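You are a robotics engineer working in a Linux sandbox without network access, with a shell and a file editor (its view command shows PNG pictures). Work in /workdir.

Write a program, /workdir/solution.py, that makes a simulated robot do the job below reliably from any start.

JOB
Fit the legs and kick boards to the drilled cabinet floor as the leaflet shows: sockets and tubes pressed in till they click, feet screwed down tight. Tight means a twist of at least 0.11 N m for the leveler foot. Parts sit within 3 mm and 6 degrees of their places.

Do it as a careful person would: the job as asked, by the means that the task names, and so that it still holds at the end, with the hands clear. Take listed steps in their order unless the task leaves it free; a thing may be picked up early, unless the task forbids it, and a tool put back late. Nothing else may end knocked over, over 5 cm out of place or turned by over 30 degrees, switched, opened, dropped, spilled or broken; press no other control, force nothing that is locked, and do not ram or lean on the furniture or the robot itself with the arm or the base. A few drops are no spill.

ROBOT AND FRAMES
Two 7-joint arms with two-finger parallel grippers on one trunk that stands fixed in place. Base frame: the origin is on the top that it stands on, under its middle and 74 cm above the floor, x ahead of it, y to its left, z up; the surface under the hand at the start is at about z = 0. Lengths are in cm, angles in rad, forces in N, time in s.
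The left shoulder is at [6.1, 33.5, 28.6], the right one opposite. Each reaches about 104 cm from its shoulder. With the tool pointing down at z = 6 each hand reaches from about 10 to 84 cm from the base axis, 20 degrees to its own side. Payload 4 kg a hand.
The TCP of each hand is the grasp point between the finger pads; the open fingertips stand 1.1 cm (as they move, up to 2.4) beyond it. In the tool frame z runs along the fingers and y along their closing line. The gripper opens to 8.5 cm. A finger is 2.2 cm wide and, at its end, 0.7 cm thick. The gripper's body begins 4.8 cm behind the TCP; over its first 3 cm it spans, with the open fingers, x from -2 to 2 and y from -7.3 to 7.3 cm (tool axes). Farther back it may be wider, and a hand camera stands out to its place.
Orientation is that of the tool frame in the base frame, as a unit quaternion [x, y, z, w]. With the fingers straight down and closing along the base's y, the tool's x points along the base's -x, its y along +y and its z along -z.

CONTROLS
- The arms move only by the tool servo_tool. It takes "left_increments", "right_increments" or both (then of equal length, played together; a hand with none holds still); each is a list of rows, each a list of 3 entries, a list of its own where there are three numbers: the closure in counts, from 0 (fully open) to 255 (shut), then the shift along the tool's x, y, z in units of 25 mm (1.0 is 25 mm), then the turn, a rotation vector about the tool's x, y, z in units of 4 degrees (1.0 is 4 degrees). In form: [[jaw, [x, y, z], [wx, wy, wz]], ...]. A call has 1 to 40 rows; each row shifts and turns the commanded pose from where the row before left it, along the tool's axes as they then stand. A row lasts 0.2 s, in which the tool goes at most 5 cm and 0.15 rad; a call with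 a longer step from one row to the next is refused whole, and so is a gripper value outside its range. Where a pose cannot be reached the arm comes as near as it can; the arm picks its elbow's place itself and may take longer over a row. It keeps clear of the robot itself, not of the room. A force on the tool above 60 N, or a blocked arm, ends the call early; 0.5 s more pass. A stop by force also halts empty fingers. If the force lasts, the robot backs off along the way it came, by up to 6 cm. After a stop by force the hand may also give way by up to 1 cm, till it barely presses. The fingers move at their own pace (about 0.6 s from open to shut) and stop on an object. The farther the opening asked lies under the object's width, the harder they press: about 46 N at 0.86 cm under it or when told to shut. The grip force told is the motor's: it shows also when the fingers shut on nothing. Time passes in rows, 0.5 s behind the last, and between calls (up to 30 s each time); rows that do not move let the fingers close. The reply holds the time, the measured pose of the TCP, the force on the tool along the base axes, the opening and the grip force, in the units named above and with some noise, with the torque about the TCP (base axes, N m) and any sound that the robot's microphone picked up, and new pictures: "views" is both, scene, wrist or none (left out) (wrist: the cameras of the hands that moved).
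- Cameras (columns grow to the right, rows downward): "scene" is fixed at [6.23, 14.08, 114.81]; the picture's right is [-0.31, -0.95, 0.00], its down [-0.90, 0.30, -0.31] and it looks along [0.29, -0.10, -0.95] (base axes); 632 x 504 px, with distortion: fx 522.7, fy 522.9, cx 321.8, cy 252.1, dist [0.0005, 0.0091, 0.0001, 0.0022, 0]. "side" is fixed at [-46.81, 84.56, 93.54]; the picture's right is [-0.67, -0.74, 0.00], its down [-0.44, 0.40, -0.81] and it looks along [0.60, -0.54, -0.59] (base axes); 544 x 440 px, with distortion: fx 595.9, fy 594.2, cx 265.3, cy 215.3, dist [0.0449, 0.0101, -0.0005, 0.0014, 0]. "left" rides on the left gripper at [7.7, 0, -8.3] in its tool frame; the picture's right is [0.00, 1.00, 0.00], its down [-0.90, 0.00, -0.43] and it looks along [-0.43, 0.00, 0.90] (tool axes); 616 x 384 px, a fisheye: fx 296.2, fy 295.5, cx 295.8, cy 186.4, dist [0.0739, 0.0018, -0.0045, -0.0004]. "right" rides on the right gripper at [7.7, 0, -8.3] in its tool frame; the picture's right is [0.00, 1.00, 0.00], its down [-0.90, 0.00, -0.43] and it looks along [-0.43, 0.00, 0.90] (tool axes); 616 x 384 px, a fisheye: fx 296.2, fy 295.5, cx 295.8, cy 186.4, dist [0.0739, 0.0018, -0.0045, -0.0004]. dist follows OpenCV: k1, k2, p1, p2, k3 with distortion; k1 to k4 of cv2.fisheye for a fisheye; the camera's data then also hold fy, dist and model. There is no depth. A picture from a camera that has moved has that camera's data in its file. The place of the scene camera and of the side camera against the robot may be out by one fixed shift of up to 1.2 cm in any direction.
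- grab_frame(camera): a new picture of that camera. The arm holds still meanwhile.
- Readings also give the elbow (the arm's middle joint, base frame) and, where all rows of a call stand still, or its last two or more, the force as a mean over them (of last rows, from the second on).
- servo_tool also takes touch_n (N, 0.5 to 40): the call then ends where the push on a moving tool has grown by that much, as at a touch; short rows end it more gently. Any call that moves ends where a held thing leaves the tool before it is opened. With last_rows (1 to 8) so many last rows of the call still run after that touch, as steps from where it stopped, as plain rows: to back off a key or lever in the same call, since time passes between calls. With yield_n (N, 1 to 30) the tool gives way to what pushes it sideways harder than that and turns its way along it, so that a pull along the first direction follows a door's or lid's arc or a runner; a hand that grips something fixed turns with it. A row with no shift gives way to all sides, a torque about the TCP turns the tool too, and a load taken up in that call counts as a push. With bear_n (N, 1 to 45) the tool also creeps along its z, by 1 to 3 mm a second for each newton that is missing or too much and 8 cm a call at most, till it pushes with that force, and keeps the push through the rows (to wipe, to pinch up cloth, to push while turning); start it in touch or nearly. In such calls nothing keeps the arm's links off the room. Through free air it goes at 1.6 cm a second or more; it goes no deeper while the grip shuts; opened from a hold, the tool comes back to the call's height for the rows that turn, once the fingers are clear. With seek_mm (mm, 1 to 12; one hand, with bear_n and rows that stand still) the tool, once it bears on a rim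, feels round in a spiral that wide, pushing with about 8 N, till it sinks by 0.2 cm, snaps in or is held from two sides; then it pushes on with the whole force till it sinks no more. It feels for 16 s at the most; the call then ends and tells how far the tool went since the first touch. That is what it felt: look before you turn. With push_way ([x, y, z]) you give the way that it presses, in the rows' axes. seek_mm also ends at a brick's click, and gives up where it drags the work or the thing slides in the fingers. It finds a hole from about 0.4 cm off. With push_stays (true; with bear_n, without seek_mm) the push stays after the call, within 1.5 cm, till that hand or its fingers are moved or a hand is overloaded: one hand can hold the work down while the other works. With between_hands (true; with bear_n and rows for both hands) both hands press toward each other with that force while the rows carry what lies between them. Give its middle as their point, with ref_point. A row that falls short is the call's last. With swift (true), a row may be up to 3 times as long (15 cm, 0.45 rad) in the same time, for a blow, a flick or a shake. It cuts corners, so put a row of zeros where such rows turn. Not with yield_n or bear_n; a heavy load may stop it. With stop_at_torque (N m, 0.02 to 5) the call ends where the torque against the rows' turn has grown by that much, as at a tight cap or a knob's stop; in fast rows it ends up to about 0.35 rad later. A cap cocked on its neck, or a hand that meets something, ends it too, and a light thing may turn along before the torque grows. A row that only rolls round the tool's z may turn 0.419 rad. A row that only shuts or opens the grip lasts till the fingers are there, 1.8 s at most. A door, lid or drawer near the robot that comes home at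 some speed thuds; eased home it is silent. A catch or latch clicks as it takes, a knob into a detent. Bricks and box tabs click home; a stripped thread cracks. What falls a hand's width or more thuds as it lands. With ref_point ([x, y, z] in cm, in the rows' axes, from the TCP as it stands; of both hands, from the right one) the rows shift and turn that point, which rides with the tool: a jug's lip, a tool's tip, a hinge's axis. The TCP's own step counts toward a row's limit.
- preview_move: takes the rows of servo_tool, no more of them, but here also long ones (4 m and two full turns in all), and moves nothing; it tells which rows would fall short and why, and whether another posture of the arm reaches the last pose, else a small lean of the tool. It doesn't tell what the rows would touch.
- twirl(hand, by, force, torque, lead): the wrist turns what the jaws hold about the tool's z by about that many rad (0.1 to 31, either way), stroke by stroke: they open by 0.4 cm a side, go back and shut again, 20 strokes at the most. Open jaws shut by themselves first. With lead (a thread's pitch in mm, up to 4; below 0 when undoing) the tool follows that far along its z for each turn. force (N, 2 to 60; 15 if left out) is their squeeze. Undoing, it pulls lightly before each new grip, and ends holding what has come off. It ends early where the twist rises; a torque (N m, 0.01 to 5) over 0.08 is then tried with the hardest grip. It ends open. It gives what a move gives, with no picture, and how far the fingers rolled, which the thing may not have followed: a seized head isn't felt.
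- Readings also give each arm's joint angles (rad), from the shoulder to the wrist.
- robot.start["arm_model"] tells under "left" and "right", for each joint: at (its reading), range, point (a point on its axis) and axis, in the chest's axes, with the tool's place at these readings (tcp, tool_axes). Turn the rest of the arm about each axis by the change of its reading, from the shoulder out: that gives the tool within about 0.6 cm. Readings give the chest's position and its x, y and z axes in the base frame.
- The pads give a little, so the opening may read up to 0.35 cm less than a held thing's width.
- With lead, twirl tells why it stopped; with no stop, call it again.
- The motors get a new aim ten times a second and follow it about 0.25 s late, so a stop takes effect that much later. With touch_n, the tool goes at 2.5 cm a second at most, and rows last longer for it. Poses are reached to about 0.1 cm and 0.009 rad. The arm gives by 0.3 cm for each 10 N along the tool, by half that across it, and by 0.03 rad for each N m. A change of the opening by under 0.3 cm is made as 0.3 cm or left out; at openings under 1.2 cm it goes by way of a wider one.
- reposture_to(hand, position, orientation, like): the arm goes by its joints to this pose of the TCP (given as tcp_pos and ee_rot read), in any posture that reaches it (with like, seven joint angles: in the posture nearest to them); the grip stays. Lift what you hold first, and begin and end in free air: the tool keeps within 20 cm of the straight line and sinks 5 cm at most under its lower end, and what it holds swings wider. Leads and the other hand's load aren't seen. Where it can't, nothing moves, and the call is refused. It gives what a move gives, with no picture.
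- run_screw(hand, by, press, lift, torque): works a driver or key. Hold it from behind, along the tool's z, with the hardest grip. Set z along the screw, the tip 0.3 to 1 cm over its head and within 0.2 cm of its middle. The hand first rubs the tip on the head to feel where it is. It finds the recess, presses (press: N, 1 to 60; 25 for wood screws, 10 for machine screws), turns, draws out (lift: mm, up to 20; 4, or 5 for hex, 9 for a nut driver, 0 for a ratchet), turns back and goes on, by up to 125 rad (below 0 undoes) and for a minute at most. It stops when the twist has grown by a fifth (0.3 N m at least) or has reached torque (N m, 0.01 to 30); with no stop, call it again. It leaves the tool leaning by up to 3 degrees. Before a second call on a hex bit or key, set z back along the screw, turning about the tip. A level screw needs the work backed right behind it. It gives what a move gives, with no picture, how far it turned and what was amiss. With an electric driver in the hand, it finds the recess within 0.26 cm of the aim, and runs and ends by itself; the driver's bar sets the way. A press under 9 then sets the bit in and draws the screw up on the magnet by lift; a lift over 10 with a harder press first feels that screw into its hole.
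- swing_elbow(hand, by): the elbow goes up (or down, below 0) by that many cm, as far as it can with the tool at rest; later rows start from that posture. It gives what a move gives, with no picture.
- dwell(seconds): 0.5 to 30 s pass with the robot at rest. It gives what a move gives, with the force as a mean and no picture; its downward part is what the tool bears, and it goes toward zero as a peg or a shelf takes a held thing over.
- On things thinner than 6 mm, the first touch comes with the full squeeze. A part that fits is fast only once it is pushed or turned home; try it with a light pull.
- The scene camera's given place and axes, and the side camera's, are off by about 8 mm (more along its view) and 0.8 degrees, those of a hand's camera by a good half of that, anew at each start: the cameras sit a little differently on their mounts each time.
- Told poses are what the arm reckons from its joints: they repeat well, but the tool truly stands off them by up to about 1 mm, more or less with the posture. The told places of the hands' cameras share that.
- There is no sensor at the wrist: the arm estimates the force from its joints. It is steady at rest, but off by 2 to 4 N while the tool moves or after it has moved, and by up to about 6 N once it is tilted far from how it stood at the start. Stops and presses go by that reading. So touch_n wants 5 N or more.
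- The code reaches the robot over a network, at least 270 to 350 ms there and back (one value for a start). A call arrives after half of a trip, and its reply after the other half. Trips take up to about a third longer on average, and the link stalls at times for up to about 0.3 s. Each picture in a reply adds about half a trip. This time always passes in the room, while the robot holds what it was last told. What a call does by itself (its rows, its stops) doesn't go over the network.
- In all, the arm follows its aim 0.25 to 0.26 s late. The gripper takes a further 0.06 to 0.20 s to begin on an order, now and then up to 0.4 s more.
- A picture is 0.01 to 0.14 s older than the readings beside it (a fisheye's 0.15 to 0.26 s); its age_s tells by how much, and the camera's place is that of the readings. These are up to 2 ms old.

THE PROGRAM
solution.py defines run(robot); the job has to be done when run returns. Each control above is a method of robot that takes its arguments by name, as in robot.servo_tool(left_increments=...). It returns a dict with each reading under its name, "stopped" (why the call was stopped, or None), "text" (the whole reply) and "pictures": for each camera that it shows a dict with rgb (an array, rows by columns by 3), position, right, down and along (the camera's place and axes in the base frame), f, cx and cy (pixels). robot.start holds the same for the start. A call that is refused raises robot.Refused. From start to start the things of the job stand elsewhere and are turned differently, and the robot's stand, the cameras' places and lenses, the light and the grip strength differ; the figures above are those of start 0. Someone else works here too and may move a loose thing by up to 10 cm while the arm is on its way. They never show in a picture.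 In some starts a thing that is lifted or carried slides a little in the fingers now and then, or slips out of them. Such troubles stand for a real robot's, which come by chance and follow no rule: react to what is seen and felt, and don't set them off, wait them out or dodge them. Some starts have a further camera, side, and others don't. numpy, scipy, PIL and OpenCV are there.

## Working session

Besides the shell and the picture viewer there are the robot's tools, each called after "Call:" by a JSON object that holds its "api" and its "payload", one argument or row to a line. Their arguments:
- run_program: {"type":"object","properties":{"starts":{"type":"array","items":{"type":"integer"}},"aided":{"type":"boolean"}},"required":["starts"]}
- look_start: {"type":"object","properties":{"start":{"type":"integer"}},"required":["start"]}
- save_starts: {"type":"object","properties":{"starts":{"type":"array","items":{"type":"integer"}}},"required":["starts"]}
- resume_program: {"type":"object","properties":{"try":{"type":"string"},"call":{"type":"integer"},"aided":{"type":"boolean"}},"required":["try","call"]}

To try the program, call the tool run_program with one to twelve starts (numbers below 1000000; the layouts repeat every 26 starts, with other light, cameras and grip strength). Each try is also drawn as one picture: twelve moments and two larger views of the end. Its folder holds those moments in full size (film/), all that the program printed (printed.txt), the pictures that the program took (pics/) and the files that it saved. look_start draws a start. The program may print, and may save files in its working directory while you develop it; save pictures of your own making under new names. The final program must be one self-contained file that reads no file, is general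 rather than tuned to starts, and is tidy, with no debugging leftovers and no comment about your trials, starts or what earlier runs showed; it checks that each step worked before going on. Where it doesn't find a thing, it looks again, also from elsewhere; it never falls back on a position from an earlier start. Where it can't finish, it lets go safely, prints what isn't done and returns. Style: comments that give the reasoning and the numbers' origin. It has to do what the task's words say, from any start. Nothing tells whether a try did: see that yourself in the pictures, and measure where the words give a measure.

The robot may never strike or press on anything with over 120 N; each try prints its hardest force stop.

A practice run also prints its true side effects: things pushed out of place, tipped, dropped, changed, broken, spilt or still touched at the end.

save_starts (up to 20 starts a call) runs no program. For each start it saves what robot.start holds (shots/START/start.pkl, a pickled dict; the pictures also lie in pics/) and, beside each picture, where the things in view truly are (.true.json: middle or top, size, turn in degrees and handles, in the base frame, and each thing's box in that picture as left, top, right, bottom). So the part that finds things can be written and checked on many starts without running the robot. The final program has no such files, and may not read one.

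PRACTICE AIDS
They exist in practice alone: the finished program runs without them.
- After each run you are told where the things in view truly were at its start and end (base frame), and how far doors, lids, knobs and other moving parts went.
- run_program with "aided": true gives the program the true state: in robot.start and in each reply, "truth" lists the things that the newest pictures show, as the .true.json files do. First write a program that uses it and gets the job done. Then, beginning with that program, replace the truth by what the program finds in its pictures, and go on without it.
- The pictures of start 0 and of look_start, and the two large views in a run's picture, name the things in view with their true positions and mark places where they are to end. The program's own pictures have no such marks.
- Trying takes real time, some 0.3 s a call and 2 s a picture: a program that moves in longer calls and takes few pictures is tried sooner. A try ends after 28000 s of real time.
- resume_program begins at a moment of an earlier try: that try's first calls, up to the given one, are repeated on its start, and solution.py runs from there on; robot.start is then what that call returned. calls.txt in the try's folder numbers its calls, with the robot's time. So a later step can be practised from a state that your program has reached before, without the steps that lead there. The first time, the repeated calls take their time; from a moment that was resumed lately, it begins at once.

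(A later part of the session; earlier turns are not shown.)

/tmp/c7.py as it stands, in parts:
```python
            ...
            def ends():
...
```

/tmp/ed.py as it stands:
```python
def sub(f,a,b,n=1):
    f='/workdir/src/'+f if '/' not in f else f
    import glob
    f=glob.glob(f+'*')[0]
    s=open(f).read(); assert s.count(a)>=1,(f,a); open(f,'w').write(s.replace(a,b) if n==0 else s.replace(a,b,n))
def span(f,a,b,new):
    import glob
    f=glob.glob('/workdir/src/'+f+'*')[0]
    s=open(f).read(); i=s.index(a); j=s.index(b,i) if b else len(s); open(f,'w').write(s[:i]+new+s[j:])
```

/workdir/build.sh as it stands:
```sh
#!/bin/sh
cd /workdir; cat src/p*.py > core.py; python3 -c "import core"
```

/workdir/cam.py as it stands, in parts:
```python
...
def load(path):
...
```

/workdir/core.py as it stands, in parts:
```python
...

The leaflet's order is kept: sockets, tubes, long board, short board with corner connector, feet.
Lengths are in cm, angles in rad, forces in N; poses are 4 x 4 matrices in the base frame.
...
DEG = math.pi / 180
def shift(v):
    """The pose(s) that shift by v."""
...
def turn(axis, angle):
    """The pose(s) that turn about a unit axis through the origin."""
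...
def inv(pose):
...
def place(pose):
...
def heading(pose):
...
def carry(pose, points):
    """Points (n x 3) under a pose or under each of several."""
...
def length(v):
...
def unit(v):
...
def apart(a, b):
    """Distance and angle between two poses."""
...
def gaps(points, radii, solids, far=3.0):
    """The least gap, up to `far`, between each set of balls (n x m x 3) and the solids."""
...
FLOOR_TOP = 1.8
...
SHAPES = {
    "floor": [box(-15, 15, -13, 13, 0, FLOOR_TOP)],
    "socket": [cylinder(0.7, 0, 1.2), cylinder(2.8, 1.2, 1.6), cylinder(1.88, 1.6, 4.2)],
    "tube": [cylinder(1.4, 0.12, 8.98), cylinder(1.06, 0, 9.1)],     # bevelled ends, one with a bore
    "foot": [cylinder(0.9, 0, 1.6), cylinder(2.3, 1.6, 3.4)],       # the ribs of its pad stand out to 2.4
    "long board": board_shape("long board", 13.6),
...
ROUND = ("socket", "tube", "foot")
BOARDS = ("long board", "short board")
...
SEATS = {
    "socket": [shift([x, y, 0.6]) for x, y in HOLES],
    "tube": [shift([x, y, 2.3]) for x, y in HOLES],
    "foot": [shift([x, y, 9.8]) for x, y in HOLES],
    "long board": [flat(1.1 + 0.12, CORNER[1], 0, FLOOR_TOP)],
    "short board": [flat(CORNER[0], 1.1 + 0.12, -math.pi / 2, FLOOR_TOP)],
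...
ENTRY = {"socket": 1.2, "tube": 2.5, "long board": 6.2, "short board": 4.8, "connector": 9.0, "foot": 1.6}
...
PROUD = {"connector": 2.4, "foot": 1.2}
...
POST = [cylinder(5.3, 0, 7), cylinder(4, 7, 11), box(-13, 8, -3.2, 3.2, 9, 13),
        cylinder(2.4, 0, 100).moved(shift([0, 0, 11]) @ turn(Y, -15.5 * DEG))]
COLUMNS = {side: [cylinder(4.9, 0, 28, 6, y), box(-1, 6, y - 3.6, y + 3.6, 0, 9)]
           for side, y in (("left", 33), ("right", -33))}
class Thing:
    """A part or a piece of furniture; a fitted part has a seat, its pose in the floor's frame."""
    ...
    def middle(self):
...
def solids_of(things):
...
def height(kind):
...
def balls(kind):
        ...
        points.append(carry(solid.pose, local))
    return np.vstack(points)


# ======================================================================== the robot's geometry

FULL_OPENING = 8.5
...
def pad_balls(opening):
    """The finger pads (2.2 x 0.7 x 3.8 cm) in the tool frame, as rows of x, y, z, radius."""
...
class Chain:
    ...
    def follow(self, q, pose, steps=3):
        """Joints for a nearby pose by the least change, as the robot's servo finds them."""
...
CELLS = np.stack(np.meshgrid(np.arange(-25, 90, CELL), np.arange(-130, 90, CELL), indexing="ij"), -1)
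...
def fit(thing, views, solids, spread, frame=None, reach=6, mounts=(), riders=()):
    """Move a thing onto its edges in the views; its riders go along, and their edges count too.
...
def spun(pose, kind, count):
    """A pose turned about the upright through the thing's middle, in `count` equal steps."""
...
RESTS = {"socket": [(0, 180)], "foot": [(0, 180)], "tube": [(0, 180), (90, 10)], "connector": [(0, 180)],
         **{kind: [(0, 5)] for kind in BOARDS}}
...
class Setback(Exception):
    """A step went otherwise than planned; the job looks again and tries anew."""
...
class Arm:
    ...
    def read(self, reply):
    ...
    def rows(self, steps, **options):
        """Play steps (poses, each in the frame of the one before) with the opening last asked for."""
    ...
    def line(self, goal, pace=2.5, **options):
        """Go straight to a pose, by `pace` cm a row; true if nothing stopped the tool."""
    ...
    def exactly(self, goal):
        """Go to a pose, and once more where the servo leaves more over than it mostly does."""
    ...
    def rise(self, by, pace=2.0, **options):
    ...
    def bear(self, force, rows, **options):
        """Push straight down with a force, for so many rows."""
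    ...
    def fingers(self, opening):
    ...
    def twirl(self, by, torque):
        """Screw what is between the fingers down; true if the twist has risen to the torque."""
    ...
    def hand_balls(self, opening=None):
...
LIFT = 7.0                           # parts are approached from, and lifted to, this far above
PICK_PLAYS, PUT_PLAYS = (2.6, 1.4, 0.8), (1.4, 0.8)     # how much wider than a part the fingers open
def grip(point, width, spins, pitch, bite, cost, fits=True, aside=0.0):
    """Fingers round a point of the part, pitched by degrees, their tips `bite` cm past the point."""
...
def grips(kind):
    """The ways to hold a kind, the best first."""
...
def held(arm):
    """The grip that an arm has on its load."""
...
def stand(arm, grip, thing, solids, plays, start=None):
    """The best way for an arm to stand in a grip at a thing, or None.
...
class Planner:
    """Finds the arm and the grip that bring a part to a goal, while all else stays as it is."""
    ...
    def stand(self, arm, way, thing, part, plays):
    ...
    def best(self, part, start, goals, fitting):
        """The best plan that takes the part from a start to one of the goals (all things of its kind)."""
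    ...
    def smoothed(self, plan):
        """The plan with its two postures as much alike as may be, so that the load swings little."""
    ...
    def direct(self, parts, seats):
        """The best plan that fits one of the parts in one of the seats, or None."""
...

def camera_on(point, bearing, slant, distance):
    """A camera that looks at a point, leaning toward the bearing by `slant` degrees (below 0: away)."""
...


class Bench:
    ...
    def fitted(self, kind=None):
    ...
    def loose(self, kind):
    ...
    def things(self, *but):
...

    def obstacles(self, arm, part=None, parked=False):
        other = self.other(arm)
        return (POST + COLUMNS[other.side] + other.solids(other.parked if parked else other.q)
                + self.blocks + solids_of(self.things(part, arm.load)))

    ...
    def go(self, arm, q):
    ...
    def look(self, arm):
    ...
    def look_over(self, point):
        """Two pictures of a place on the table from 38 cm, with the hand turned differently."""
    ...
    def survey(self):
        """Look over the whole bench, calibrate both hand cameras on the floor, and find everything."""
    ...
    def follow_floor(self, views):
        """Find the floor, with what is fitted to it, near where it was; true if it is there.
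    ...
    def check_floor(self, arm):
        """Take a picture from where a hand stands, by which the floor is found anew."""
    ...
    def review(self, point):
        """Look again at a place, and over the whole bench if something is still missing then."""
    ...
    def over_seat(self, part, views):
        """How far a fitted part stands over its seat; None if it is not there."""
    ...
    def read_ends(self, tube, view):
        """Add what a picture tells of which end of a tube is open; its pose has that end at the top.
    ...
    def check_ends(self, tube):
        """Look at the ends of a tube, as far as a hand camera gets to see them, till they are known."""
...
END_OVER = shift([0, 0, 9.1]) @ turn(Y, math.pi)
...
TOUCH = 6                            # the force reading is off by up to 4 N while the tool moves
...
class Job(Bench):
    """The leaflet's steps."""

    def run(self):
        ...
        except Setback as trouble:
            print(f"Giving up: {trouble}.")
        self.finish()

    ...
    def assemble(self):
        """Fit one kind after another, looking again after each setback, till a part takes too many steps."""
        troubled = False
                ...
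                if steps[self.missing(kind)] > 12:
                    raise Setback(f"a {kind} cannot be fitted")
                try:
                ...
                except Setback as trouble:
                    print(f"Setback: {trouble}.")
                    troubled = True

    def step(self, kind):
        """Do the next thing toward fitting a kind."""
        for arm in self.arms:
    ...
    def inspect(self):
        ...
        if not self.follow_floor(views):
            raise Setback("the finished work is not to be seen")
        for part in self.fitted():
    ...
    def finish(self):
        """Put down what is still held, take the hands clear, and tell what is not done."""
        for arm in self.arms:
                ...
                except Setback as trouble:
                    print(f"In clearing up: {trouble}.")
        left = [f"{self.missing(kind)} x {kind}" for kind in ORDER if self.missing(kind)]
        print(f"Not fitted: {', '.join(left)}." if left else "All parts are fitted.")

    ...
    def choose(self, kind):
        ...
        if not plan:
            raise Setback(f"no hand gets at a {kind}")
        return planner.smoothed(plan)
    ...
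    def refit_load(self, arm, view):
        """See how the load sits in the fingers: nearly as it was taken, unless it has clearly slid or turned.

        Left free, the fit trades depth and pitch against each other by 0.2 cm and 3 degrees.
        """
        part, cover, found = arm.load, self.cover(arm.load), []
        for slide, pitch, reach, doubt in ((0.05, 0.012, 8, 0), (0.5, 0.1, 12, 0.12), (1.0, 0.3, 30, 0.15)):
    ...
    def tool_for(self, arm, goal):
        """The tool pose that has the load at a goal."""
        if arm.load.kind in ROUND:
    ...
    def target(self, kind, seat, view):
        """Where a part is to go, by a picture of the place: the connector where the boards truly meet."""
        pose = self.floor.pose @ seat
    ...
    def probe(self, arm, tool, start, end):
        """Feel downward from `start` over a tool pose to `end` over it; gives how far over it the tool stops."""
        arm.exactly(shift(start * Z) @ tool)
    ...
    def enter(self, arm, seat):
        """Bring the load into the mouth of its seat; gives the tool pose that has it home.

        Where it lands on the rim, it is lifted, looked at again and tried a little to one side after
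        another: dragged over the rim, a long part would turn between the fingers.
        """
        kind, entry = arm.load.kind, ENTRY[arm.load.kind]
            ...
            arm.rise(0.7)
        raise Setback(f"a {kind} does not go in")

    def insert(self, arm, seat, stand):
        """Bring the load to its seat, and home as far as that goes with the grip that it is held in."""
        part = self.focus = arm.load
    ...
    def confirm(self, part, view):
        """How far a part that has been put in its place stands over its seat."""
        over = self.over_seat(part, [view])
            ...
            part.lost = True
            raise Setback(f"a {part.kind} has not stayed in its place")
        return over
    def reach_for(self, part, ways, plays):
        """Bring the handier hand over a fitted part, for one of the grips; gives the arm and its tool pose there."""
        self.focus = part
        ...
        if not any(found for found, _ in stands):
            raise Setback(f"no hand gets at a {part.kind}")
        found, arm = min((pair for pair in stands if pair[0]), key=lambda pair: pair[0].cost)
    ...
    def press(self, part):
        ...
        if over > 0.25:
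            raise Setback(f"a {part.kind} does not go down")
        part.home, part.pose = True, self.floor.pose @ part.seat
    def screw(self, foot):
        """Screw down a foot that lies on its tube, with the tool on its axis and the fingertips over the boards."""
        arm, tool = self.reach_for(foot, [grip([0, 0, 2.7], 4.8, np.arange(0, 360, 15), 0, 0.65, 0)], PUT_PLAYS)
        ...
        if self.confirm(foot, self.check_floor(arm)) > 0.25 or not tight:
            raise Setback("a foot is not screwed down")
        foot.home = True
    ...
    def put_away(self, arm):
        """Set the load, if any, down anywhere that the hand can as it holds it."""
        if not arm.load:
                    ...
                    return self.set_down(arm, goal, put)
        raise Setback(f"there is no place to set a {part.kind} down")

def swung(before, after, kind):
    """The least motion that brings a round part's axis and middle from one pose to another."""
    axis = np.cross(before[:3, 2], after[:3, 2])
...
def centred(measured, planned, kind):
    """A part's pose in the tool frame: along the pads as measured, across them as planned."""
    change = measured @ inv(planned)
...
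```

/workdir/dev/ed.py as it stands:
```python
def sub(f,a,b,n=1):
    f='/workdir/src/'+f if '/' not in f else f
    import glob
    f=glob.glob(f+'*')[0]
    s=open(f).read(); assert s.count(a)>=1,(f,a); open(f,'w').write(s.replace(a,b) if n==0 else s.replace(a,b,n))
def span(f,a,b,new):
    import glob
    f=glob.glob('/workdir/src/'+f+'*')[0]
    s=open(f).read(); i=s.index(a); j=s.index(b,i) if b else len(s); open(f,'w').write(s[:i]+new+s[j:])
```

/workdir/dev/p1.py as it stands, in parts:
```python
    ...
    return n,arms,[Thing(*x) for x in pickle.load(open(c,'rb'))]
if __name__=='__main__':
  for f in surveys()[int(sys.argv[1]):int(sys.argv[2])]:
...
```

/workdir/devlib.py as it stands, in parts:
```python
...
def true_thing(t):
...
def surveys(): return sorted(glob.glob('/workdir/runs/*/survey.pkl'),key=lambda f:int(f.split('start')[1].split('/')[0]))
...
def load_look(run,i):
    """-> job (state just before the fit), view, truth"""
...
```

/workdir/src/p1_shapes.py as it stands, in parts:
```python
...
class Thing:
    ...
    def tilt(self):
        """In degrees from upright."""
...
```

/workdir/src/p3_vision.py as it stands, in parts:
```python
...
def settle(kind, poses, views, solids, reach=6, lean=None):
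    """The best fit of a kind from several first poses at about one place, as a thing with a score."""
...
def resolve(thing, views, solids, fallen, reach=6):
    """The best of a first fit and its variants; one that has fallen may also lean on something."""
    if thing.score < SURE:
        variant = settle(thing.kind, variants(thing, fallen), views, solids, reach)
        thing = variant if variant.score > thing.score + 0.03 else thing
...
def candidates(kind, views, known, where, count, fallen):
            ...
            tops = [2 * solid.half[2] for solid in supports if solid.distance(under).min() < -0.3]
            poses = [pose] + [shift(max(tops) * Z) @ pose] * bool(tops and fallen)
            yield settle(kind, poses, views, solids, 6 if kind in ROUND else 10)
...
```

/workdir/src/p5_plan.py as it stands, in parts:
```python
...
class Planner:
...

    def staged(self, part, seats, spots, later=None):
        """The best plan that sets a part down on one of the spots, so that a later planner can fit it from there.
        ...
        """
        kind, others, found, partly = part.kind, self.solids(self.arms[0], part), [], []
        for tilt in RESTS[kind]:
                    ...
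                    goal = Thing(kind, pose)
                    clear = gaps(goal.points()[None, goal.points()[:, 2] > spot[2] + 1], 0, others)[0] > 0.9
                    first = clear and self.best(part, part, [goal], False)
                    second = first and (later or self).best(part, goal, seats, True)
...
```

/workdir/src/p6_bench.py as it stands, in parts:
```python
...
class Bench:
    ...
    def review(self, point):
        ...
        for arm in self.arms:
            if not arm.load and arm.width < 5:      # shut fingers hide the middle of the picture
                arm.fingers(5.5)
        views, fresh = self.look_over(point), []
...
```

```bash
cd /workdir && cat > src/p7_job.py <<'EOF'


# ======================================================================== the job

# The leaflet's fifth step has both the short board and the connector. The board goes first: its clips
# then have only the tubes to find, and the connector slides down over the two boards' ends.
ORDER = ("socket", "tube", "long board", "short board", "connector", "foot")
CLICKING = ("socket", "tube")
# A twist of 0.1 N m leaves a foot 12 degrees short of the end of its thread and 0.22 brings it there;
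# much more only turns the loose floor on the table.
SNUG, TIGHT = 0.1, 0.25


class Job(Bench):
    """The leaflet's steps."""

    def run(self):
        try:
            self.survey()
            self.assemble()
            if not self.inspect():
                self.assemble()
        except Setback as trouble:
            print(f"Giving up: {trouble}.")
        self.finish()

    def missing(self, kind):
        return len(SEATS[kind]) - sum(part.home for part in self.fitted(kind))

    def assemble(self):
        """Fit one kind after another, looking again after each setback, till a part takes too many steps."""
        steps, troubled = collections.Counter(), False
        while kind := next(filter(self.missing, ORDER), None):
            steps[kind, self.missing(kind)] += 1
            if steps[kind, self.missing(kind)] > 14:
                raise Setback(f"a {kind} cannot be fitted")
            try:
                if troubled:
                    self.recover()
                troubled = False
                self.step(kind)
            except Setback as trouble:
                print(f"Setback: {trouble}.")
                troubled = True

    def step(self, kind):
        """Do the next thing toward fitting a kind."""
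        for arm in self.arms:
            if arm.load:
                return self.carry_on(arm, kind)
        for part in self.fitted(kind):
            if not part.home:
                return self.secure(part)
        for tube in self.loose("tube"):
            if kind == "tube":
                self.check_ends(tube)
        plan = kind == "long board" and self.make_way() or self.choose(kind)
        tool = self.come_for(plan)
        if tool is None:
            return None
        if plan.put is None:
            return self.shove(plan, tool)
        self.pick_up(plan, tool)
        if plan.goal.seat is None:
            return self.set_down(plan.arm, plan.goal, plan.put)
        return self.insert(plan.arm, plan.goal.seat, plan.put)

    def inspect(self):
        """Look at the finished work; true if all that can be seen of it shows in its place."""
        views = self.look_over(place(self.floor.pose))
        if not self.follow_floor(views):
            raise Setback("the finished work is not to be seen")
        for part in self.fitted():
            if part.kind not in CLICKING:
                over = self.over_seat(part, views)
                part.home = over is not None and over < 0.3 and self.askew(part) < 4 * DEG
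        return all(part.home for part in self.parts)

    def finish(self):
        """Put down what is still held, take the hands clear, and tell what is not done."""
        for arm in self.arms:
            for action in (self.back_off, self.put_away, self.park):
                try:
                    action(arm)
                except Setback as trouble:
                    print(f"In clearing up: {trouble}.")
        left = [f"{self.missing(kind)} x {kind}" for kind in ORDER if self.missing(kind)]
        print(f"Not fitted: {', '.join(left)}." if left else "All parts are fitted.")

    # ---------------------------------------------------------------- planning

    def spots(self, part):
        """Places to set a part down: the floor's middle, and then bare table in good reach."""
        cells = CELLS[::6, ::6].reshape(-1, 2)
        points = np.c_[cells, np.ones(len(cells))]
        solids = solids_of(self.things(part)) + self.blocks + POST + COLUMNS["left"] + COLUMNS["right"]
        room = np.min([solid.distance(points) for solid in solids], 0)
        # With the fingers down, a hand reaches from 28 to 70 cm from its shoulder's axis.
        out = np.array([length(cells - arm.chain.points[0, :2]) for arm in self.arms])
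        reach = np.minimum(np.minimum(out - 30, 66 - out), 5).clip(-10)
        worth = np.minimum(room, 10) + reach.max(0) + 0.3 * reach.min(0) - length(points - part.middle()) / 20
        worth[(self.inland(cells) < 8) | (room < 5)] = -np.inf
        spots = [place(self.floor.pose @ shift([0, 0, FLOOR_TOP]))]
        while len(spots) < 7 and np.isfinite(worth.max()):
            spots.append(points[worth.argmax()] * [1, 1, 0])
            worth[length(points - spots[-1]) < 12] = -np.inf
        return spots

    def planner(self, gone=(), come=()):
        """A planner for the bench as it is, or as it will be when some things have gone and others come."""
        return Planner(self.arms, lambda arm, part: self.obstacles(arm, part, *gone, parked=True) + solids_of(come))

    def choose(self, kind):
        """A plan that fits a part of a kind, else one that sets it down handier, else one that shoves it free."""
        planner, parts, seats = self.planner(), self.loose(kind), self.seats(kind)
        if not parts:
            raise Setback(f"a {kind} is not to be seen")
        plan = planner.direct(parts, seats)
        for part in parts:
            plan = plan or planner.staged(part, seats, self.spots(part))
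        if not plan and kind == "connector" and parts[0].tilt() > 45:    # lying, either end may pass for its top
            parts[0].pose = parts[0].pose @ END_OVER[kind]
            planner = self.planner()
            plan = planner.direct(parts, seats) or planner.staged(parts[0], seats, self.spots(parts[0]))
        if plan:
            return planner.smoothed(plan)
        for part in parts:
            plan = plan or planner.shoved(part, lambda point: self.inland(point) > 6)
        if not plan:
            raise Setback(f"no hand gets at a {kind}")
        return plan

    def make_way(self):
        """A plan that sets aside a part which no hand would get at once the boards stand, if there is one."""
        now = self.planner()
        later = self.planner([board for kind in BOARDS for board in self.loose(kind)],
                             [seat for kind in BOARDS for seat in self.seats(kind)])
        for part in self.loose("connector") + self.loose("foot"):
            seats, spots = self.seats(part.kind), self.spots(part)
            if not later.direct([part], seats) and not later.staged(part, seats, spots):
                plan = now.staged(part, seats, spots[1:], later)
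                if plan:
                    return now.smoothed(plan)
        return None

    # ---------------------------------------------------------------- handling loose parts

    def go_over(self, arm, stand, by):
        """Travel to that far over a stand."""
        q = stand.q
        for share in (0.25, 0.5, 0.75, 1):
            q = arm.chain.follow(q, shift(share * by * away(stand.tool)) @ stand.tool, 4)
        self.go(arm, q)

    def descend(self, arm, tool):
        """Bring the hand down to a pose, feeling for anything in its way."""
        arm.exactly(shift(3.5 * away(tool)) @ tool)
        arm.line(tool, 0.5, touch_n=TOUCH + 2)
        if apart(arm.tool, tool)[0] > 0.3:
            raise Setback(f"the hand has met something on its way to a {self.focus.kind}")

    def let_go(self, arm, opening):
        arm.load = None
        arm.fingers(opening)
        arm.line(shift(LIFT * away(arm.tool)) @ arm.aim, 2.0)

    def come_for(self, plan):
        """Bring the hand over a loose part and look at it from close by.

        Gives the planned tool pose for the part as it now shows, or None if that calls for a new plan.
        """
        arm, part, before = plan.arm, plan.part, plan.part.pose
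        self.focus = part
        part.tried.append(plan.pick.tool)
        arm.fingers(plan.pick.opening or LOOK_OPENING)
        self.go_over(arm, plan.pick, LIFT)
        self.expect(part, [self.look(arm)])
        # A round part's spin about its own axis means nothing.
        tool = (swung(before, part.pose, part.kind) if part.kind in ROUND else part.pose @ inv(before)) @ plan.pick.tool
        distance, angle = apart(tool, plan.pick.tool)
        if distance > 1.0 or angle > 10 * DEG:
            part.tried.pop()
            return None
        return tool

    def pick_up(self, plan, tool):
        arm, part = plan.arm, plan.part
        self.descend(arm, tool)
        arm.fingers(0)
        if abs(arm.width - plan.grip.width) > 0.22:      # good grips read within 0.1 cm
            raise Setback(f"the fingers have not got a {part.kind} as they should")
        # Closing, the fingers bring the part to their middle and square with their pads.
        arm.load, arm.hold = part, centred(inv(arm.tool) @ part.pose, inv(tool) @ part.pose)
        part.offered = 0
        arm.rise(LIFT)

    def shove(self, plan, tool):
        """Slide a part over the table with shut fingertips, which come down about 0.9 cm behind it."""
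        arm, part = plan.arm, plan.part
        way = (plan.goal.middle() - part.middle()) * [1, 1, 0]
        arm.fingers(0)
        self.descend(arm, tool)
        arm.line(shift(way + 0.9 * unit(way)) @ tool, 0.5, touch_n=TOUCH + 4)
        part.pose = shift(place(arm.tool) - place(tool) - 0.9 * unit(way)) @ part.pose
        arm.line(shift(-0.6 * unit(way)) @ arm.aim)
        self.let_go(arm, 0)
        self.review(part.middle())

    def refit_load(self, arm, view):
        """See how the load sits in the fingers: nearly as it was taken, unless it has clearly slid or turned.

        Left free, the fit trades depth and pitch against each other by 0.2 cm and 3 degrees. A load
        that is as it was taken scores 0.46 or more, one that has turned 0.35 to 0.45.
        """
        part, cover, before = arm.load, self.cover(arm.load), arm.hold

        def refit(degrees, slide, pitch, reach):
            part.pose = arm.tool @ turn(Y, degrees * DEG) @ before
            return fit(part, [view], cover, [0.1 + slide, 0.08, slide, 0.01, pitch, 0.01], arm.tool, reach), part.pose

        found = [refit(0, 0.05, 0.012, 8)]
        for degrees in (0,) if found[0][0] > 0.5 or part.kind in BOARDS else (0, -45, 45):
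            others = refit(degrees, 0.5, 0.1, 12), refit(degrees, 1.0, 0.3, 30)
            found += [(score - 0.13, pose) for score, pose in others if score > 0.4]
        part.score, part.pose = max(found, key=lambda find: find[0])
        arm.hold = inv(arm.tool) @ part.pose
        distance, angle = apart(before, arm.hold)
        if distance > 1.5 or angle > 12 * DEG:
            raise Setback(f"a {part.kind} has slid in the fingers")

    def tool_for(self, arm, goal):
        """The tool pose that has the load at a goal."""
        if arm.load.kind in ROUND:
            return swung(arm.load.pose, goal, arm.load.kind) @ arm.tool
        return goal @ inv(arm.hold)

    def probe(self, arm, tool, start, end):
        """Feel downward from `start` over a tool pose to `end` over it; gives how far over it the tool stops."""
        arm.exactly(shift(start * Z) @ tool)
        arm.line(shift(end * Z) @ tool, 0.15, touch_n=TOUCH)
        return arm.tool[2, 3] - tool[2, 3]

    def set_down(self, arm, goal, stand):
        self.focus = arm.load
        self.go_over(arm, stand, 4)
        self.refit_load(arm, self.look(arm))
        self.probe(arm, self.tool_for(arm, goal.pose), 1.0, -0.5)
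        self.let_go(arm, stand.opening)

    # ---------------------------------------------------------------- fitting

    def target(self, kind, seat, view):
        """Where a part is to go, by a picture of the place: the connector where the boards truly meet."""
        pose = self.floor.pose @ seat
        if kind == "connector":
            boards = [board for board in self.fitted() if board.kind in BOARDS]
            for board in boards:
                fit(board, [view], self.cover(board), [0.1, 0.1, 0.02, 0.003, 0, 0.01], reach=4)
            normals = np.array([board.pose[:2, 1] for board in boards])
            pose[:2, 3] = np.linalg.solve(normals, (normals * [place(board.pose)[:2] for board in boards]).sum(1))
            for board in boards:     # a channel has 0.1 cm of play each way, of which a board's end may take some
                along = carry(inv(board.pose), [place(pose)])[0, 0]
                gap = abs(along) - SHAPES[board.kind][0].half[0] - 0.9
                pose[:3, 3] += board.pose[:3, 0] * np.sign(along) * max(0.1 - gap, 0) / 2
        return pose

    def enter(self, arm, seat):
        """Bring the load into the mouth of its seat; gives the tool pose that has it home.

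        Where it lands on the rim, it is lifted, looked at again and tried a little to one side after
        another: dragged over the rim, a long part would turn between the fingers.
        """
        kind, entry = arm.load.kind, ENTRY[arm.load.kind]
        depth = 0.4 if kind in ROUND else 1.5        # a board that has only one clip on a tube gives by 1 cm
        ring, limit = turn(Z, np.array([0, 2, 4, 1, 3, 5]) * math.pi / 3)[:, :3, 0], entry - depth
        for i, aside in enumerate((0 * Z, 0 * Z, *(0.13 * ring), *(0.27 * ring))):
            view = self.check_floor(arm)
            self.refit_load(arm, view)
            tool = shift(aside) @ self.tool_for(arm, self.target(kind, seat, view))
            if kind == "foot" and i == 0:
                # Its stem sinks only 0.3 cm, so the rim's height is felt first, off to the side of a
                # finger, where the touch cannot tilt the foot.
                limit = self.probe(arm, tool @ shift(1.2 * Y), entry + 0.5, entry - 0.5) - 0.15
                arm.rise(0.7)
            over = self.probe(arm, tool, entry + 0.5, entry - depth - 0.6)
            if over < limit:
                return tool
            arm.rise(entry + 0.7 - over)
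        raise Setback(f"a {kind} does not go in")

    def insert(self, arm, seat, stand):
        """Bring the load to its seat, and home as far as that goes with the grip that it is held in."""
        part = self.focus = arm.load
        proud, clicks = PROUD.get(part.kind, 0), arm.clicks
        part.offered += 1
        self.go_over(arm, stand, ENTRY[part.kind] - proud + 2)
        tool = self.enter(arm, seat)
        if not arm.stopped:
            arm.line(shift((proud - 0.4 * (part.kind != "connector")) * Z) @ tool, 0.4, touch_n=TOUCH + 2)
        if part.kind in CLICKING:
            part.home = self.click_in(arm, clicks)
        elif arm.tool[2, 3] - tool[2, 3] > proud + 0.3:
            arm.bear(12, 8)
        part.seat, part.pose = seat, shift(proud * (part.kind == "foot") * Z) @ self.floor.pose @ seat
        part.bore = 0.0
        self.let_go(arm, stand.opening)
        view = self.check_floor(arm)
        if not part.home:
            part.home = self.confirm(part, view) < 0.15 and part.kind in BOARDS

    def click_in(self, arm, clicks):
        """Push down harder and harder, up to the 45 N that a push fit may take; true once a click is heard."""
        for force in (35, 45):
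            if arm.clicks == clicks:
                arm.bear(force, 5)
        return arm.clicks > clicks

    def confirm(self, part, view):
        """How far a part that has been put in its place stands over its seat."""
        over = self.over_seat(part, [view])
        if over is None:
            part.lost = True
            raise Setback(f"a {part.kind} has not stayed in its place")
        if part.kind == "tube":
            self.read_ends(part, view)
            if part.tilt() > 90:
                part.seat = None
                raise Setback("a tube stands in its socket upside down")
        return over

    def askew(self, part):
        """By what angle a fitted part is turned out of its seat."""
        return 0 if part.kind in ROUND else abs(heading(inv(self.floor.pose @ part.seat) @ part.pose))

    def reach_for(self, part, ways, plays):
        """Bring the handier hand over a fitted part, for one of the grips; gives the arm and its tool pose there."""
        self.focus = part
        stands = [(found.cost + way.cost, found, arm) for way in ways for arm in self.arms
                  if (found := stand(arm, way, part, self.obstacles(arm, part, parked=True), plays))]
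        if not stands:
            raise Setback(f"no hand gets at a {part.kind}")
        _, found, arm = min(stands, key=lambda option: option[0])
        arm.fingers(max(found.opening, LOOK_OPENING))
        self.go_over(arm, found, LIFT)
        before = part.middle()
        self.confirm(part, self.check_floor(arm))
        if arm.opening != found.opening:
            arm.fingers(found.opening)
        return arm, shift(part.middle() - before) @ found.tool

    def secure(self, part):
        """Bring a part that is in its place home for good."""
        if part.kind == "foot":
            self.screw(part)
        elif part.kind == "connector":
            self.close_up(part)
        else:
            self.press(part)
        part.home = True

    def press(self, part):
        """Push a part down with the fingertips, which also feel how high it stands."""
        top, opening = height(part.kind), 2.4 * (part.kind == "socket")      # one tip on each side of its bore
        ways = [grip([0, 0, top + 1], opening, AROUND[::2], pitch, 0, abs(pitch) / 20) for pitch in (0, -25, 25)]
        arm, tool = self.reach_for(part, ways, (0,))
        clicks = arm.clicks
        self.probe(arm, tool, 1.0, -4.0)
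        if part.kind not in CLICKING:
            arm.bear(20, 8)
        elif not self.click_in(arm, clicks):         # the force reading may flatter: 1.7 cm of give are 55 N
            down = inv(arm.aim) @ shift(-0.17 * Z) @ arm.aim
            with contextlib.suppress(Setback):
                arm.rows([down] * 10 + [inv(down)] * 10)
        tips, seat = pad_balls(arm.width), self.floor.pose @ part.seat
        over = (carry(arm.tool, tips[:, :3])[:, 2] - tips[:, 3]).min() - seat[2, 3] - top
        arm.rise(LIFT)
        if over > 0.25 and arm.clicks == clicks:
            raise Setback(f"a {part.kind} does not go down")
        part.pose = seat

    def close_up(self, connector):
        """Slide both boards home in the connector's channels, which squares it.

        Each mm between a board's end and the core lets the connector turn by 2.5 degrees more.
        """
        if connector.pose[2, 3] - (self.floor.pose @ connector.seat)[2, 3] > 0.15:
            self.press(connector)
        for board in self.fitted(BOARDS[0]) + self.fitted(BOARDS[1]):
            arm, tool = self.reach_for(board, [way for way in grips(board.kind) if way.cost < 2], PUT_PLAYS)
            opening = arm.opening
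            self.descend(arm, tool)
            arm.fingers(0)
            arm.line(shift(0.35 * unit(place(connector.pose) - place(board.pose))) @ arm.aim, 0.1, touch_n=TOUCH + 6)
            self.let_go(arm, opening)

    def screw(self, foot):
        """Screw down a foot that lies on its tube, with the tool on its axis and the fingertips over the boards."""
        arm, tool = self.reach_for(foot, [grip([0, 0, 2.7], 4.8, AROUND, 0, 0.65, 0)], PUT_PLAYS)
        self.descend(arm, tool)
        # Run down gently, since the end of the thread comes at speed, and only then pull tight. A call
        # lasts a minute at most; the thread's three turns are 19 rad.
        left, torque, tight = 23.0, SNUG, False
        while left > 0.5 and not tight:
            risen = arm.twirl(left, torque)
            left -= max(abs(arm.rolled), 0.5)
            tight, torque = risen and torque == TIGHT, TIGHT if risen else SNUG
        arm.rise(LIFT)
        foot.pose = self.floor.pose @ foot.seat
        if self.confirm(foot, self.check_floor(arm)) > 0.25 or not tight:
            raise Setback("a foot is not screwed down")

    # ---------------------------------------------------------------- after a setback

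    def back_off(self, arm):
        """Free a hand of what it pinches without carrying it, and take it up."""
        with contextlib.suppress(Setback):
            if not arm.load and arm.opening == 0 and arm.width > 0.6:
                arm.fingers(min(arm.width + 1, FULL_OPENING))
            if arm.tool[2, 3] < 30:
                arm.line(shift(LIFT * (Z if arm.load else away(arm.tool))) @ arm.tool, 2.0)

    def recover(self):
        """Get the hands clear, then see how things stand; a load is not swung about for that without need."""
        for arm in self.arms:
            self.back_off(arm)
        self.parts = [part for part in self.parts if not part.lost]
        if self.floor.lost or not any(arm.load for arm in self.arms):
            self.review(self.focus.middle() + self.arms[0].dice.uniform(-3, 3, 3))

    def carry_on(self, arm, kind):
        """Bring a part that is still in the fingers to a seat once more, if it is due, or else put it away."""
        part, way, planner = arm.load, held(arm), self.planner()
        found = [(put.cost, put, goal.seat) for goal in self.seats(kind)
                 if part.kind == kind and part.offered < 2 and (put := planner.stand(arm, way, goal, part, PUT_PLAYS))]
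        if not found:
            return self.put_away(arm)
        _, put, seat = min(found, key=lambda option: option[0])
        return self.insert(arm, seat, put)

    def put_away(self, arm):
        """Set the load, if any, down anywhere that the hand can as it holds it."""
        if not arm.load:
            return None
        part, way, planner, hand = arm.load, held(arm), self.planner(), arm.hand_balls()
        # For choice it is to lie still; else it is let go as it hangs, just over the table.
        lowest = min((carry(arm.tool, hand[:, :3])[:, 2] - hand[:, 3]).min() - 0.5, part.lowest())
        rests = [resting(part.kind, tilt) for tilt in RESTS[part.kind]]
        rests.append(shift(-part.middle() * [1, 1, 0] - lowest * Z) @ part.pose)
        for rest, spot in itertools.product(rests, self.spots(part)[1:]):
            for pose in spun(shift(spot) @ rest, part.kind, 8):
                goal = Thing(part.kind, pose)
                if planner.fits(goal, part) and (put := planner.stand(arm, way, goal, part, PUT_PLAYS)):
                    return self.set_down(arm, goal, put)
        raise Setback(f"there is no place to set a {part.kind} down")


def swung(before, after, kind):
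    """The least motion that brings a round part's axis and middle from one pose to another."""
    axis = np.cross(before[:3, 2], after[:3, 2])
    swing = turn(unit(axis), math.atan2(length(axis), before[:3, 2] @ after[:3, 2]))
    return shift(Thing(kind, after).middle()) @ swing @ shift(-Thing(kind, before).middle())


def centred(measured, planned):
    """A part's pose in the tool frame: along the pads as measured, across them as planned."""
    change = measured @ inv(planned)
    pitch = Rotation.from_matrix(change[:3, :3]).as_rotvec()[1]
    return shift(place(change) * [1, 0, 1]) @ turn(Y, pitch) @ planned


def run(robot):
    Job(robot).run()
EOF
python3 - <<'EOF'
exec(open('/workdir/dev/ed.py').read())
sub('p6','def obstacles(self, arm, part=None, parked=False):','def obstacles(self, arm, *but, parked=False):')
sub('p6','solids_of(self.things(part, arm.load)))','solids_of(self.things(*but, arm.load)))')
sub('p6','''            if not arm.load and arm.width < 5:      # shut fingers hide the middle of the picture
                arm.fingers(5.5)''','''            if not arm.load and arm.width < LOOK_OPENING:
                arm.fingers(LOOK_OPENING + 1)''')
sub('p6','''def camera_on(point,''','''LOOK_OPENING = 4.2                   # fingers that are shut further hide the middle of the picture


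def camera_on(point,''')
sub('p5','''    def staged(self, part, seats, spots, later=None):''','''    def fits(self, goal, part):
        """Whether there is room to set a part down in the pose of a goal."""
        points = goal.points()
        return gaps(points[None, points[:, 2] > goal.lowest() + 1], 0, self.solids(self.arms[0], part))[0] > 0.9

    def staged(self, part, seats, spots, later=None):''')
sub('p5','''        kind, others, found, partly = part.kind, self.solids(self.arms[0], part), [], []''','''        kind, found, partly = part.kind, [], []''')
sub('p5','''                    clear = gaps(goal.points()[None, goal.points()[:, 2] > spot[2] + 1], 0, others)[0] > 0.9
                    first = clear and self.best(part, part, [goal], False)''','''                    first = self.fits(goal, part) and self.best(part, part, [goal], False)''')
sub('p1','''    return np.vstack(points)



def resting''','''    return np.vstack(points)


def resting''')
EOF
./build.sh; python3 --version; python3 -m pyflakes core.py 2>&1 | head; python3 -m pylint --version 2>&1 | head -1
```

```text
Python 3.13.15
python3.13: No module named pyflakes
python3.13: No module named pylint
```

```bash
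cd /workdir && python3 - <<'EOF'
exec(open('/workdir/dev/ed.py').read())
sub('p3','''            poses = [pose] + [shift(max(tops) * Z) @ pose] * bool(tops and fallen)''','''            poses = [pose, shift(max(tops) * Z) @ pose] if tops and fallen else [pose]''')
EOF
./build.sh; timeout 570 python3 dev/f3.py
```

```text
0 (L0) racks 0.70 leaf 0.68 floor 0.06 -0.2 n=15 min 0.53 19s
8 (L8) racks 0.68 leaf 0.63 floor 0.06 -0.0 n=15 min 0.44 [socket [  9.1 -15.9   2.2] d 0.5 yaw 0 tilt 38/0 sc 0.44] 19s
105 (L1) racks 0.65 leaf 0.65 floor 0.15 0.2 n=15 min 0.59 21s
106 (L2) racks 0.67 leaf 0.69 floor 0.05 0.5 n=15 min 0.57 20s
107 (L3) racks 0.74 leaf 0.70 floor 0.04 0.2 n=15 min 0.64 20s
108 (L4) racks 0.70 leaf 0.73 floor 0.09 -0.3 n=15 min 0.50 20s
109 (L5) racks 0.68 leaf 0.75 floor 0.13 0.3 n=15 min 0.54 19s
110 (L6) racks 0.69 leaf 0.69 floor 0.19 0.1 n=15 min 0.53 21s
111 (L7) racks 0.61 leaf 0.74 floor 0.08 0.3 n=15 min 0.47 18s
112 (L8) racks 0.62 leaf 0.62 floor 0.12 0.1 n=15 min 0.38 22s
113 (L9) racks 0.68 leaf 0.67 floor 0.13 0.3 n=15 min 0.55 19s
114 (L10) racks 0.70 leaf 0.70 floor 0.08 0.3 n=15 min 0.46 [connector [11.   7.7  4.5] d 0.1 yaw 90 tilt 0/0 sc 0.46] 20s
115 (L11) racks 0.66 leaf 0.63 floor 0.07 0.5 n=15 min 0.51 18s
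116 (L12) racks 0.69 leaf 0.69 floor 0.04 -0.1 n=15 min 0.52 [socket [ 22.3 -15.1   2.2] d 0.1 yaw 0 tilt 18/29 sc 0.60] 20s
117 (L13) racks 0.66 leaf 0.71 floor 0.09 0.1 n=15 min 0.47 21s
118 (L14) racks 0.68 leaf 0.71 floor 0.04 -0.0 n=15 min 0.46 20s
119 (L15) racks 0.63 leaf 0.74 floor 0.04 0.1 n=15 min 0.47 [connector [19.2 19.3  4.5] d 0.0 yaw 90 tilt 0/0 sc 0.47] 19s
120 (L16) racks 0.65 leaf 0.65 floor 0.07 -0.0 n=15 min 0.54 19s
121 (L17) racks 0.70 leaf 0.68 floor 0.15 0.3 n=15 min 0.46 22s
122 (L18) racks 0.69 leaf 0.70 floor 0.06 0.3 n=15 min 0.57 19s
123 (L19) racks 0.68 leaf 0.68 floor 0.13 0.0 n=15 min 0.49 21s
124 (L20) racks 0.58 leaf 0.71 floor 0.21 -0.5 n=15 min 0.33 19s
125 (L21) racks 0.65 leaf 0.73 floor 0.01 -0.2 n=15 min 0.39 [connector [11.4 19.4  4.5] d 0.1 yaw 92 tilt 0/0 sc 0.45] 18s
126 (L22) racks 0.72 leaf 0.70 floor 0.12 0.0 n=15 min 0.54 19s
127 (L23) racks 0.67 leaf 0.70 floor 0.08 0.1 n=15 min 0.53 19s
128 (L24) racks 0.67 leaf 0.65 floor 0.09 -0.1 n=15 min 0.53 19s
```

```bash
cd /workdir && cat > /tmp/t1.py <<'EOF'
import sys; sys.path.insert(0,'/workdir')
from devlib import *
import re
for d in sorted(glob.glob('runs/01[3-6]_start*')):
    try: L=open(d+'/log.txt').read().split('\n')
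    except: continue
    for i,l in enumerate(L):
        if re.match(r'\s*part connector',l):
            m=[re.search(r'look (\d+)',x) for x in L[max(0,i-2):i]]; m=[x for x in m if x]
            if not m: continue
            k=int(m[-1].group(1))
            try: job,view,truth=load_look(d.split('/')[1],k)
            except Exception as e: print(d,k,'x',e); continue
            T=[true_thing(t) for t in truth if t['name']=='corner connector']
            if not T or T[0].true['tilt']>10: continue
            c=job.loose('connector')
            if not c: continue
            cover=job.cover(c[0])
            out=[]
            for a in (0,90,180,270):
                p=T[0].pose@shift([.4,.4,0])@turn(Z,a*DEG)@shift([-.4,-.4,0])
                out.append(settle('connector',[p],[view],cover,8).score)
            print(d[5:],k,np.array(out))
EOF
python3 /tmp/t1.py
```

```text
013_start7 3 [0.69 0.24 0.11 0.22]
015_start3 28 [0.55 0.37 0.26 0.3 ]
015_start3 36 [0.56 0.4  0.24 0.36]
015_start8 59 [0.65 0.22 0.16 0.21]
016_start1 50 [0.69 0.29 0.11 0.15]
016_start12 49 [0.65 0.19 0.1  0.16]
016_start18 59 [0.68 0.28 0.16 0.24]
016_start21 52 [0.69 0.2  0.12 0.29]
016_start3 58 [0.7  0.27 0.15 0.22]
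016_start4 64 [0.68 0.62 0.23 0.37]
016_start5 51 [0.59 0.18 0.15 0.21]
016_start6 55 [0.44 0.15 0.12 0.14]
```

```bash
cd /workdir && python3 - <<'EOF'
exec(open('/workdir/dev/ed.py').read())
sub('p3','''    if thing.score < SURE:
        variant''','''    if thing.score < SURE or thing.kind == "connector":      # which is nearly square
        variant''')
EOF
./build.sh; cat > dev/p5.py <<'EOF'
# planner on all saved worlds
import sys; sys.path.insert(0,'/workdir')
from devlib import *
import time, multiprocessing as mp, os
cv2.setNumThreads(1)
def world(n):
    job=patch(pickle.load(open(f'/workdir/v/job{n}.pkl','rb')))
    f=[f for f in surveys() if int(f.split('start')[1].split('/')[0])%26==n][-1]
    D=pickle.load(open(f,'rb'))
    for t in D['truth']:
        if t['name']=='corner connector': job.loose('connector')[0].pose=true_thing(t).pose
    return job
def can(job,part,ways,plays):
    return any(stand(a,w,part,job.obstacles(a,part,parked=True),plays) for w in ways for a in job.arms)
def play(job,flip=False,routes=True):
    out=''; worst=0
    for t in job.loose('tube'):
        if flip and t.tilt()>45: t.pose=t.pose@END_OVER['tube']
    for kind in ORDER:
        n=0
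        while job.missing(kind):
            n+=1
            if n>12: return out+' LOOP '+kind
            t=time.process_time()
            try: plan=kind=='long board' and job.make_way() or job.choose(kind)
            except Setback as e: return out+' FAIL %s %s'%(e,[(p.middle().round(1),round(p.tilt())) for p in job.loose(kind)])
            worst=max(worst,time.process_time()-t)
            p=plan.part; a=plan.arm
            if routes:
                job.other(a).q=job.other(a).parked.copy()
                def up(st,by):
                    q=st.q
                    for s in (.25,.5,.75,1): q=a.chain.follow(q,shift(s*by*away(st.tool))@st.tool,4)
                    return q
                a.width=plan.pick.opening or 4.2; q=up(plan.pick,LIFT)
                if a.route(q,job.obstacles(a)) is None: out+=' NOROUTE-pick '+kind
                a.q=q
                if plan.put:
                    a.width=plan.grip.width; a.load=p; a.hold=inv(plan.pick.tool)@p.pose
                    q=up(plan.put,4 if plan.goal.seat is None else ENTRY[p.kind]-PROUD.get(p.kind,0)+2)
                    if a.route(q,job.obstacles(a)) is None: out+=' NOROUTE-put '+kind
                    a.load=None; a.q=up(plan.put,LIFT)
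            if plan.goal.seat is None:
                out+=' %s:%s%s->%s/%d'%('STAGE' if plan.put else 'SHOVE',p.kind,p.middle()[:2].round(),plan.goal.middle()[:2].round(),round(plan.goal.tilt())); p.pose=plan.goal.pose
            else:
                if plan.cost>9: out+=' dear %s %.0f'%(kind,plan.cost)
                p.seat=plan.goal.seat; p.pose=job.floor.pose@p.seat; p.home=True
                if kind=='connector':
                    for b in job.fitted():
                        if b.kind in BOARDS and not can(job,b,[w for w in grips(b.kind) if w.cost<2],PUT_PLAYS): out+=' NOSLIDE '+b.kind
                if kind=='foot':
                    p.pose=shift(1.2*Z)@p.pose
                    if not can(job,p,[grip([0,0,2.7],4.8,AROUND,0,0.65,0)],PUT_PLAYS): out+=' NOSCREW'
                    p.pose=shift(-1.2*Z)@p.pose
                elif not can(job,p,[grip([0,0,height(kind)+1],2.4*(kind=='socket'),AROUND[::2],pitch,0,0) for pitch in (0,-25,25)],(0,)): out+=' NOPRESS '+kind
    return out+' worst %.0fs'%worst
def one(a):
    n,flip=a
    return f'{n}{"f" if flip else " "}'+play(world(n),flip)
if __name__=='__main__':
    ns=[int(x) for x in sys.argv[1:]] or [n for n in range(26) if os.path.exists(f'/workdir/v/job{n}.pkl')]
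    with mp.Pool(2) as P:
        for r in P.imap(one,[(n,f) for n in ns for f in (False,True)]): print(r,flush=True)
EOF
OMP_NUM_THREADS=1 timeout 570 python3 dev/p5.py
```

```text
0  STAGE:tube[  5. -21.]->[48. -9.]/0 worst 2s
0f STAGE:tube[  5. -21.]->[26.  2.]/90 worst 3s
1  STAGE:tube[  2. -12.]->[36.  7.]/0 worst 2s
1f NOROUTE-pick tube NOROUTE-put tube STAGE:tube[12.  4.]->[36.  7.]/90 STAGE:tube[ 17. -40.]->[36.  7.]/90 STAGE:tube[ 30. -45.]->[36.  7.]/90 worst 3s
2  worst 2s
2f STAGE:tube[ 27. -14.]->[12.  9.]/0 STAGE:tube[ 22. -41.]->[37.  8.]/0 worst 2s
3  STAGE:tube[ 23. -46.]->[37. -1.]/90 STAGE:tube[ 17. -33.]->[37. -1.]/90 SHOVE:tube[ 43. -39.]->[ 55. -39.]/90 worst 9s
3f SHOVE:tube[ 43. -39.]->[ 58. -39.]/90 worst 9s
4  STAGE:tube[ 10. -12.]->[36. 20.]/90 SHOVE:tube[ 30. -14.]->[ 18. -14.]/90 worst 12s
4f STAGE:tube[ 10. -12.]->[  9. -12.]/0 STAGE:tube[ 37. -34.]->[15.  0.]/0 SHOVE:tube[ 30. -14.]->[ 21. -14.]/90 worst 13s
5  STAGE:tube[18. 22.]->[36. 12.]/0 STAGE:tube[ 28. -32.]->[36. 12.]/0 worst 2s
5f NOROUTE-pick tube NOROUTE-put tube worst 1s
6  STAGE:tube[15.  9.]->[38. 17.]/0 STAGE:tube[  5. -23.]->[38. 17.]/90 worst 3s
6f worst 1s
7  STAGE:tube[ 19. -36.]->[29. -7.]/0 worst 1s
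7f STAGE:tube[ 19. -36.]->[29. -7.]/0 worst 1s
8  STAGE:tube[ 26. -31.]->[29. -4.]/0 worst 2s
8f STAGE:tube[ 26. -31.]->[29. -4.]/90 STAGE:tube[ 42. -20.]->[-21.  12.]/0 NOROUTE-pick tube worst 3s
9  worst 1s
9f worst 1s
10  worst 1s
10f STAGE:tube[  4. -17.]->[38.  5.]/90 STAGE:tube[ 56. -28.]->[15. -3.]/0 worst 3s
11  STAGE:tube[ 46. -38.]->[ 54. -39.]/0 STAGE:tube[  2. -17.]->[29. -9.]/0 STAGE:tube[  3. -44.]->[29. -9.]/90 STAGE:tube[ 16. -59.]->[29. -9.]/90 worst 3s
11f STAGE:tube[ 46. -38.]->[ 54. -39.]/0 STAGE:tube[  2. -17.]->[29. -9.]/0 worst 2s
12  STAGE:foot[11. -1.]->[  6. -15.]/0 worst 1s
12f STAGE:foot[11. -1.]->[  6. -15.]/0 worst 1s
13  STAGE:tube[ 18. -38.]->[38. -8.]/0 worst 1s
13f STAGE:tube[ 11. -20.]->[38. -8.]/90 STAGE:tube[ 19. -23.]->[38. -8.]/90 worst 3s
14  STAGE:tube[ 51. -26.]->[12. -9.]/0 worst 1s
14f STAGE:tube[ 51. -26.]->[ 35. -17.]/0 STAGE:tube[  9. -45.]->[ 35. -17.]/0 worst 2s
15  STAGE:tube[ 10. -49.]->[35. -3.]/90 STAGE:tube[ 25. -56.]->[35. -3.]/90 worst 2s
15f worst 1s
16  NOROUTE-pick tube STAGE:tube[16. 18.]->[12. 18.]/0 NOROUTE-pick tube STAGE:tube[11.  3.]->[38. 13.]/90 worst 4s
16f STAGE:tube[ 54. -29.]->[ 66. -24.]/0 worst 1s
17  STAGE:tube[ 47. -29.]->[38. 12.]/90 STAGE:tube[13. 12.]->[15.  3.]/0 worst 2s
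17f STAGE:tube[ 47. -29.]->[38. 12.]/90 worst 2s
18  STAGE:tube[ 47. -25.]->[ 48. -33.]/0 FAIL no hand gets at a tube [(array([ 29.1, -16.3,   1.5]), 89)]
18f NOROUTE-pick tube NOROUTE-put tube STAGE:tube[ 26. -28.]->[ 48. -33.]/0 FAIL no hand gets at a tube [(array([ 29.1, -16.3,   1.5]), 91)]
19  STAGE:tube[ 4. -8.]->[33.  9.]/0 STAGE:tube[ 34. -45.]->[12. -9.]/0 worst 2s
19f STAGE:tube[11.  3.]->[33.  9.]/90 STAGE:tube[ 4. -8.]->[33.  9.]/0 worst 3s
20  STAGE:tube[ 19. -43.]->[35. -5.]/0 worst 1s
20f STAGE:tube[ 40. -51.]->[ 66. -42.]/0 worst 1s
21  STAGE:tube[ 11. -51.]->[37. -3.]/0 SHOVE:tube[ 42. -33.]->[ 54. -33.]/89 STAGE:tube[ 54. -33.]->[ 66. -39.]/0 worst 14s
21f STAGE:tube[ 32. -24.]->[37. -3.]/0 SHOVE:tube[ 42. -33.]->[ 57. -33.]/91 worst 15s
22  STAGE:tube[ 9. 14.]->[37. 17.]/90 worst 3s
22f worst 1s
23  FAIL no hand gets at a tube [(array([ 38.6, -13.4,   1.4]), 90)]
23f STAGE:tube[13.  6.]->[35. 19.]/90 STAGE:tube[ 34. -36.]->[35. 19.]/90 STAGE:tube[ 49. -38.]->[ 66. -24.]/0 FAIL no hand gets at a tube [(array([ 38.6, -13.4,   1.4]), 90)]
24  STAGE:tube[ 29. -36.]->[42. -6.]/0 STAGE:tube[ 17. -40.]->[42. -6.]/0 worst 2s
24f worst 2s
```

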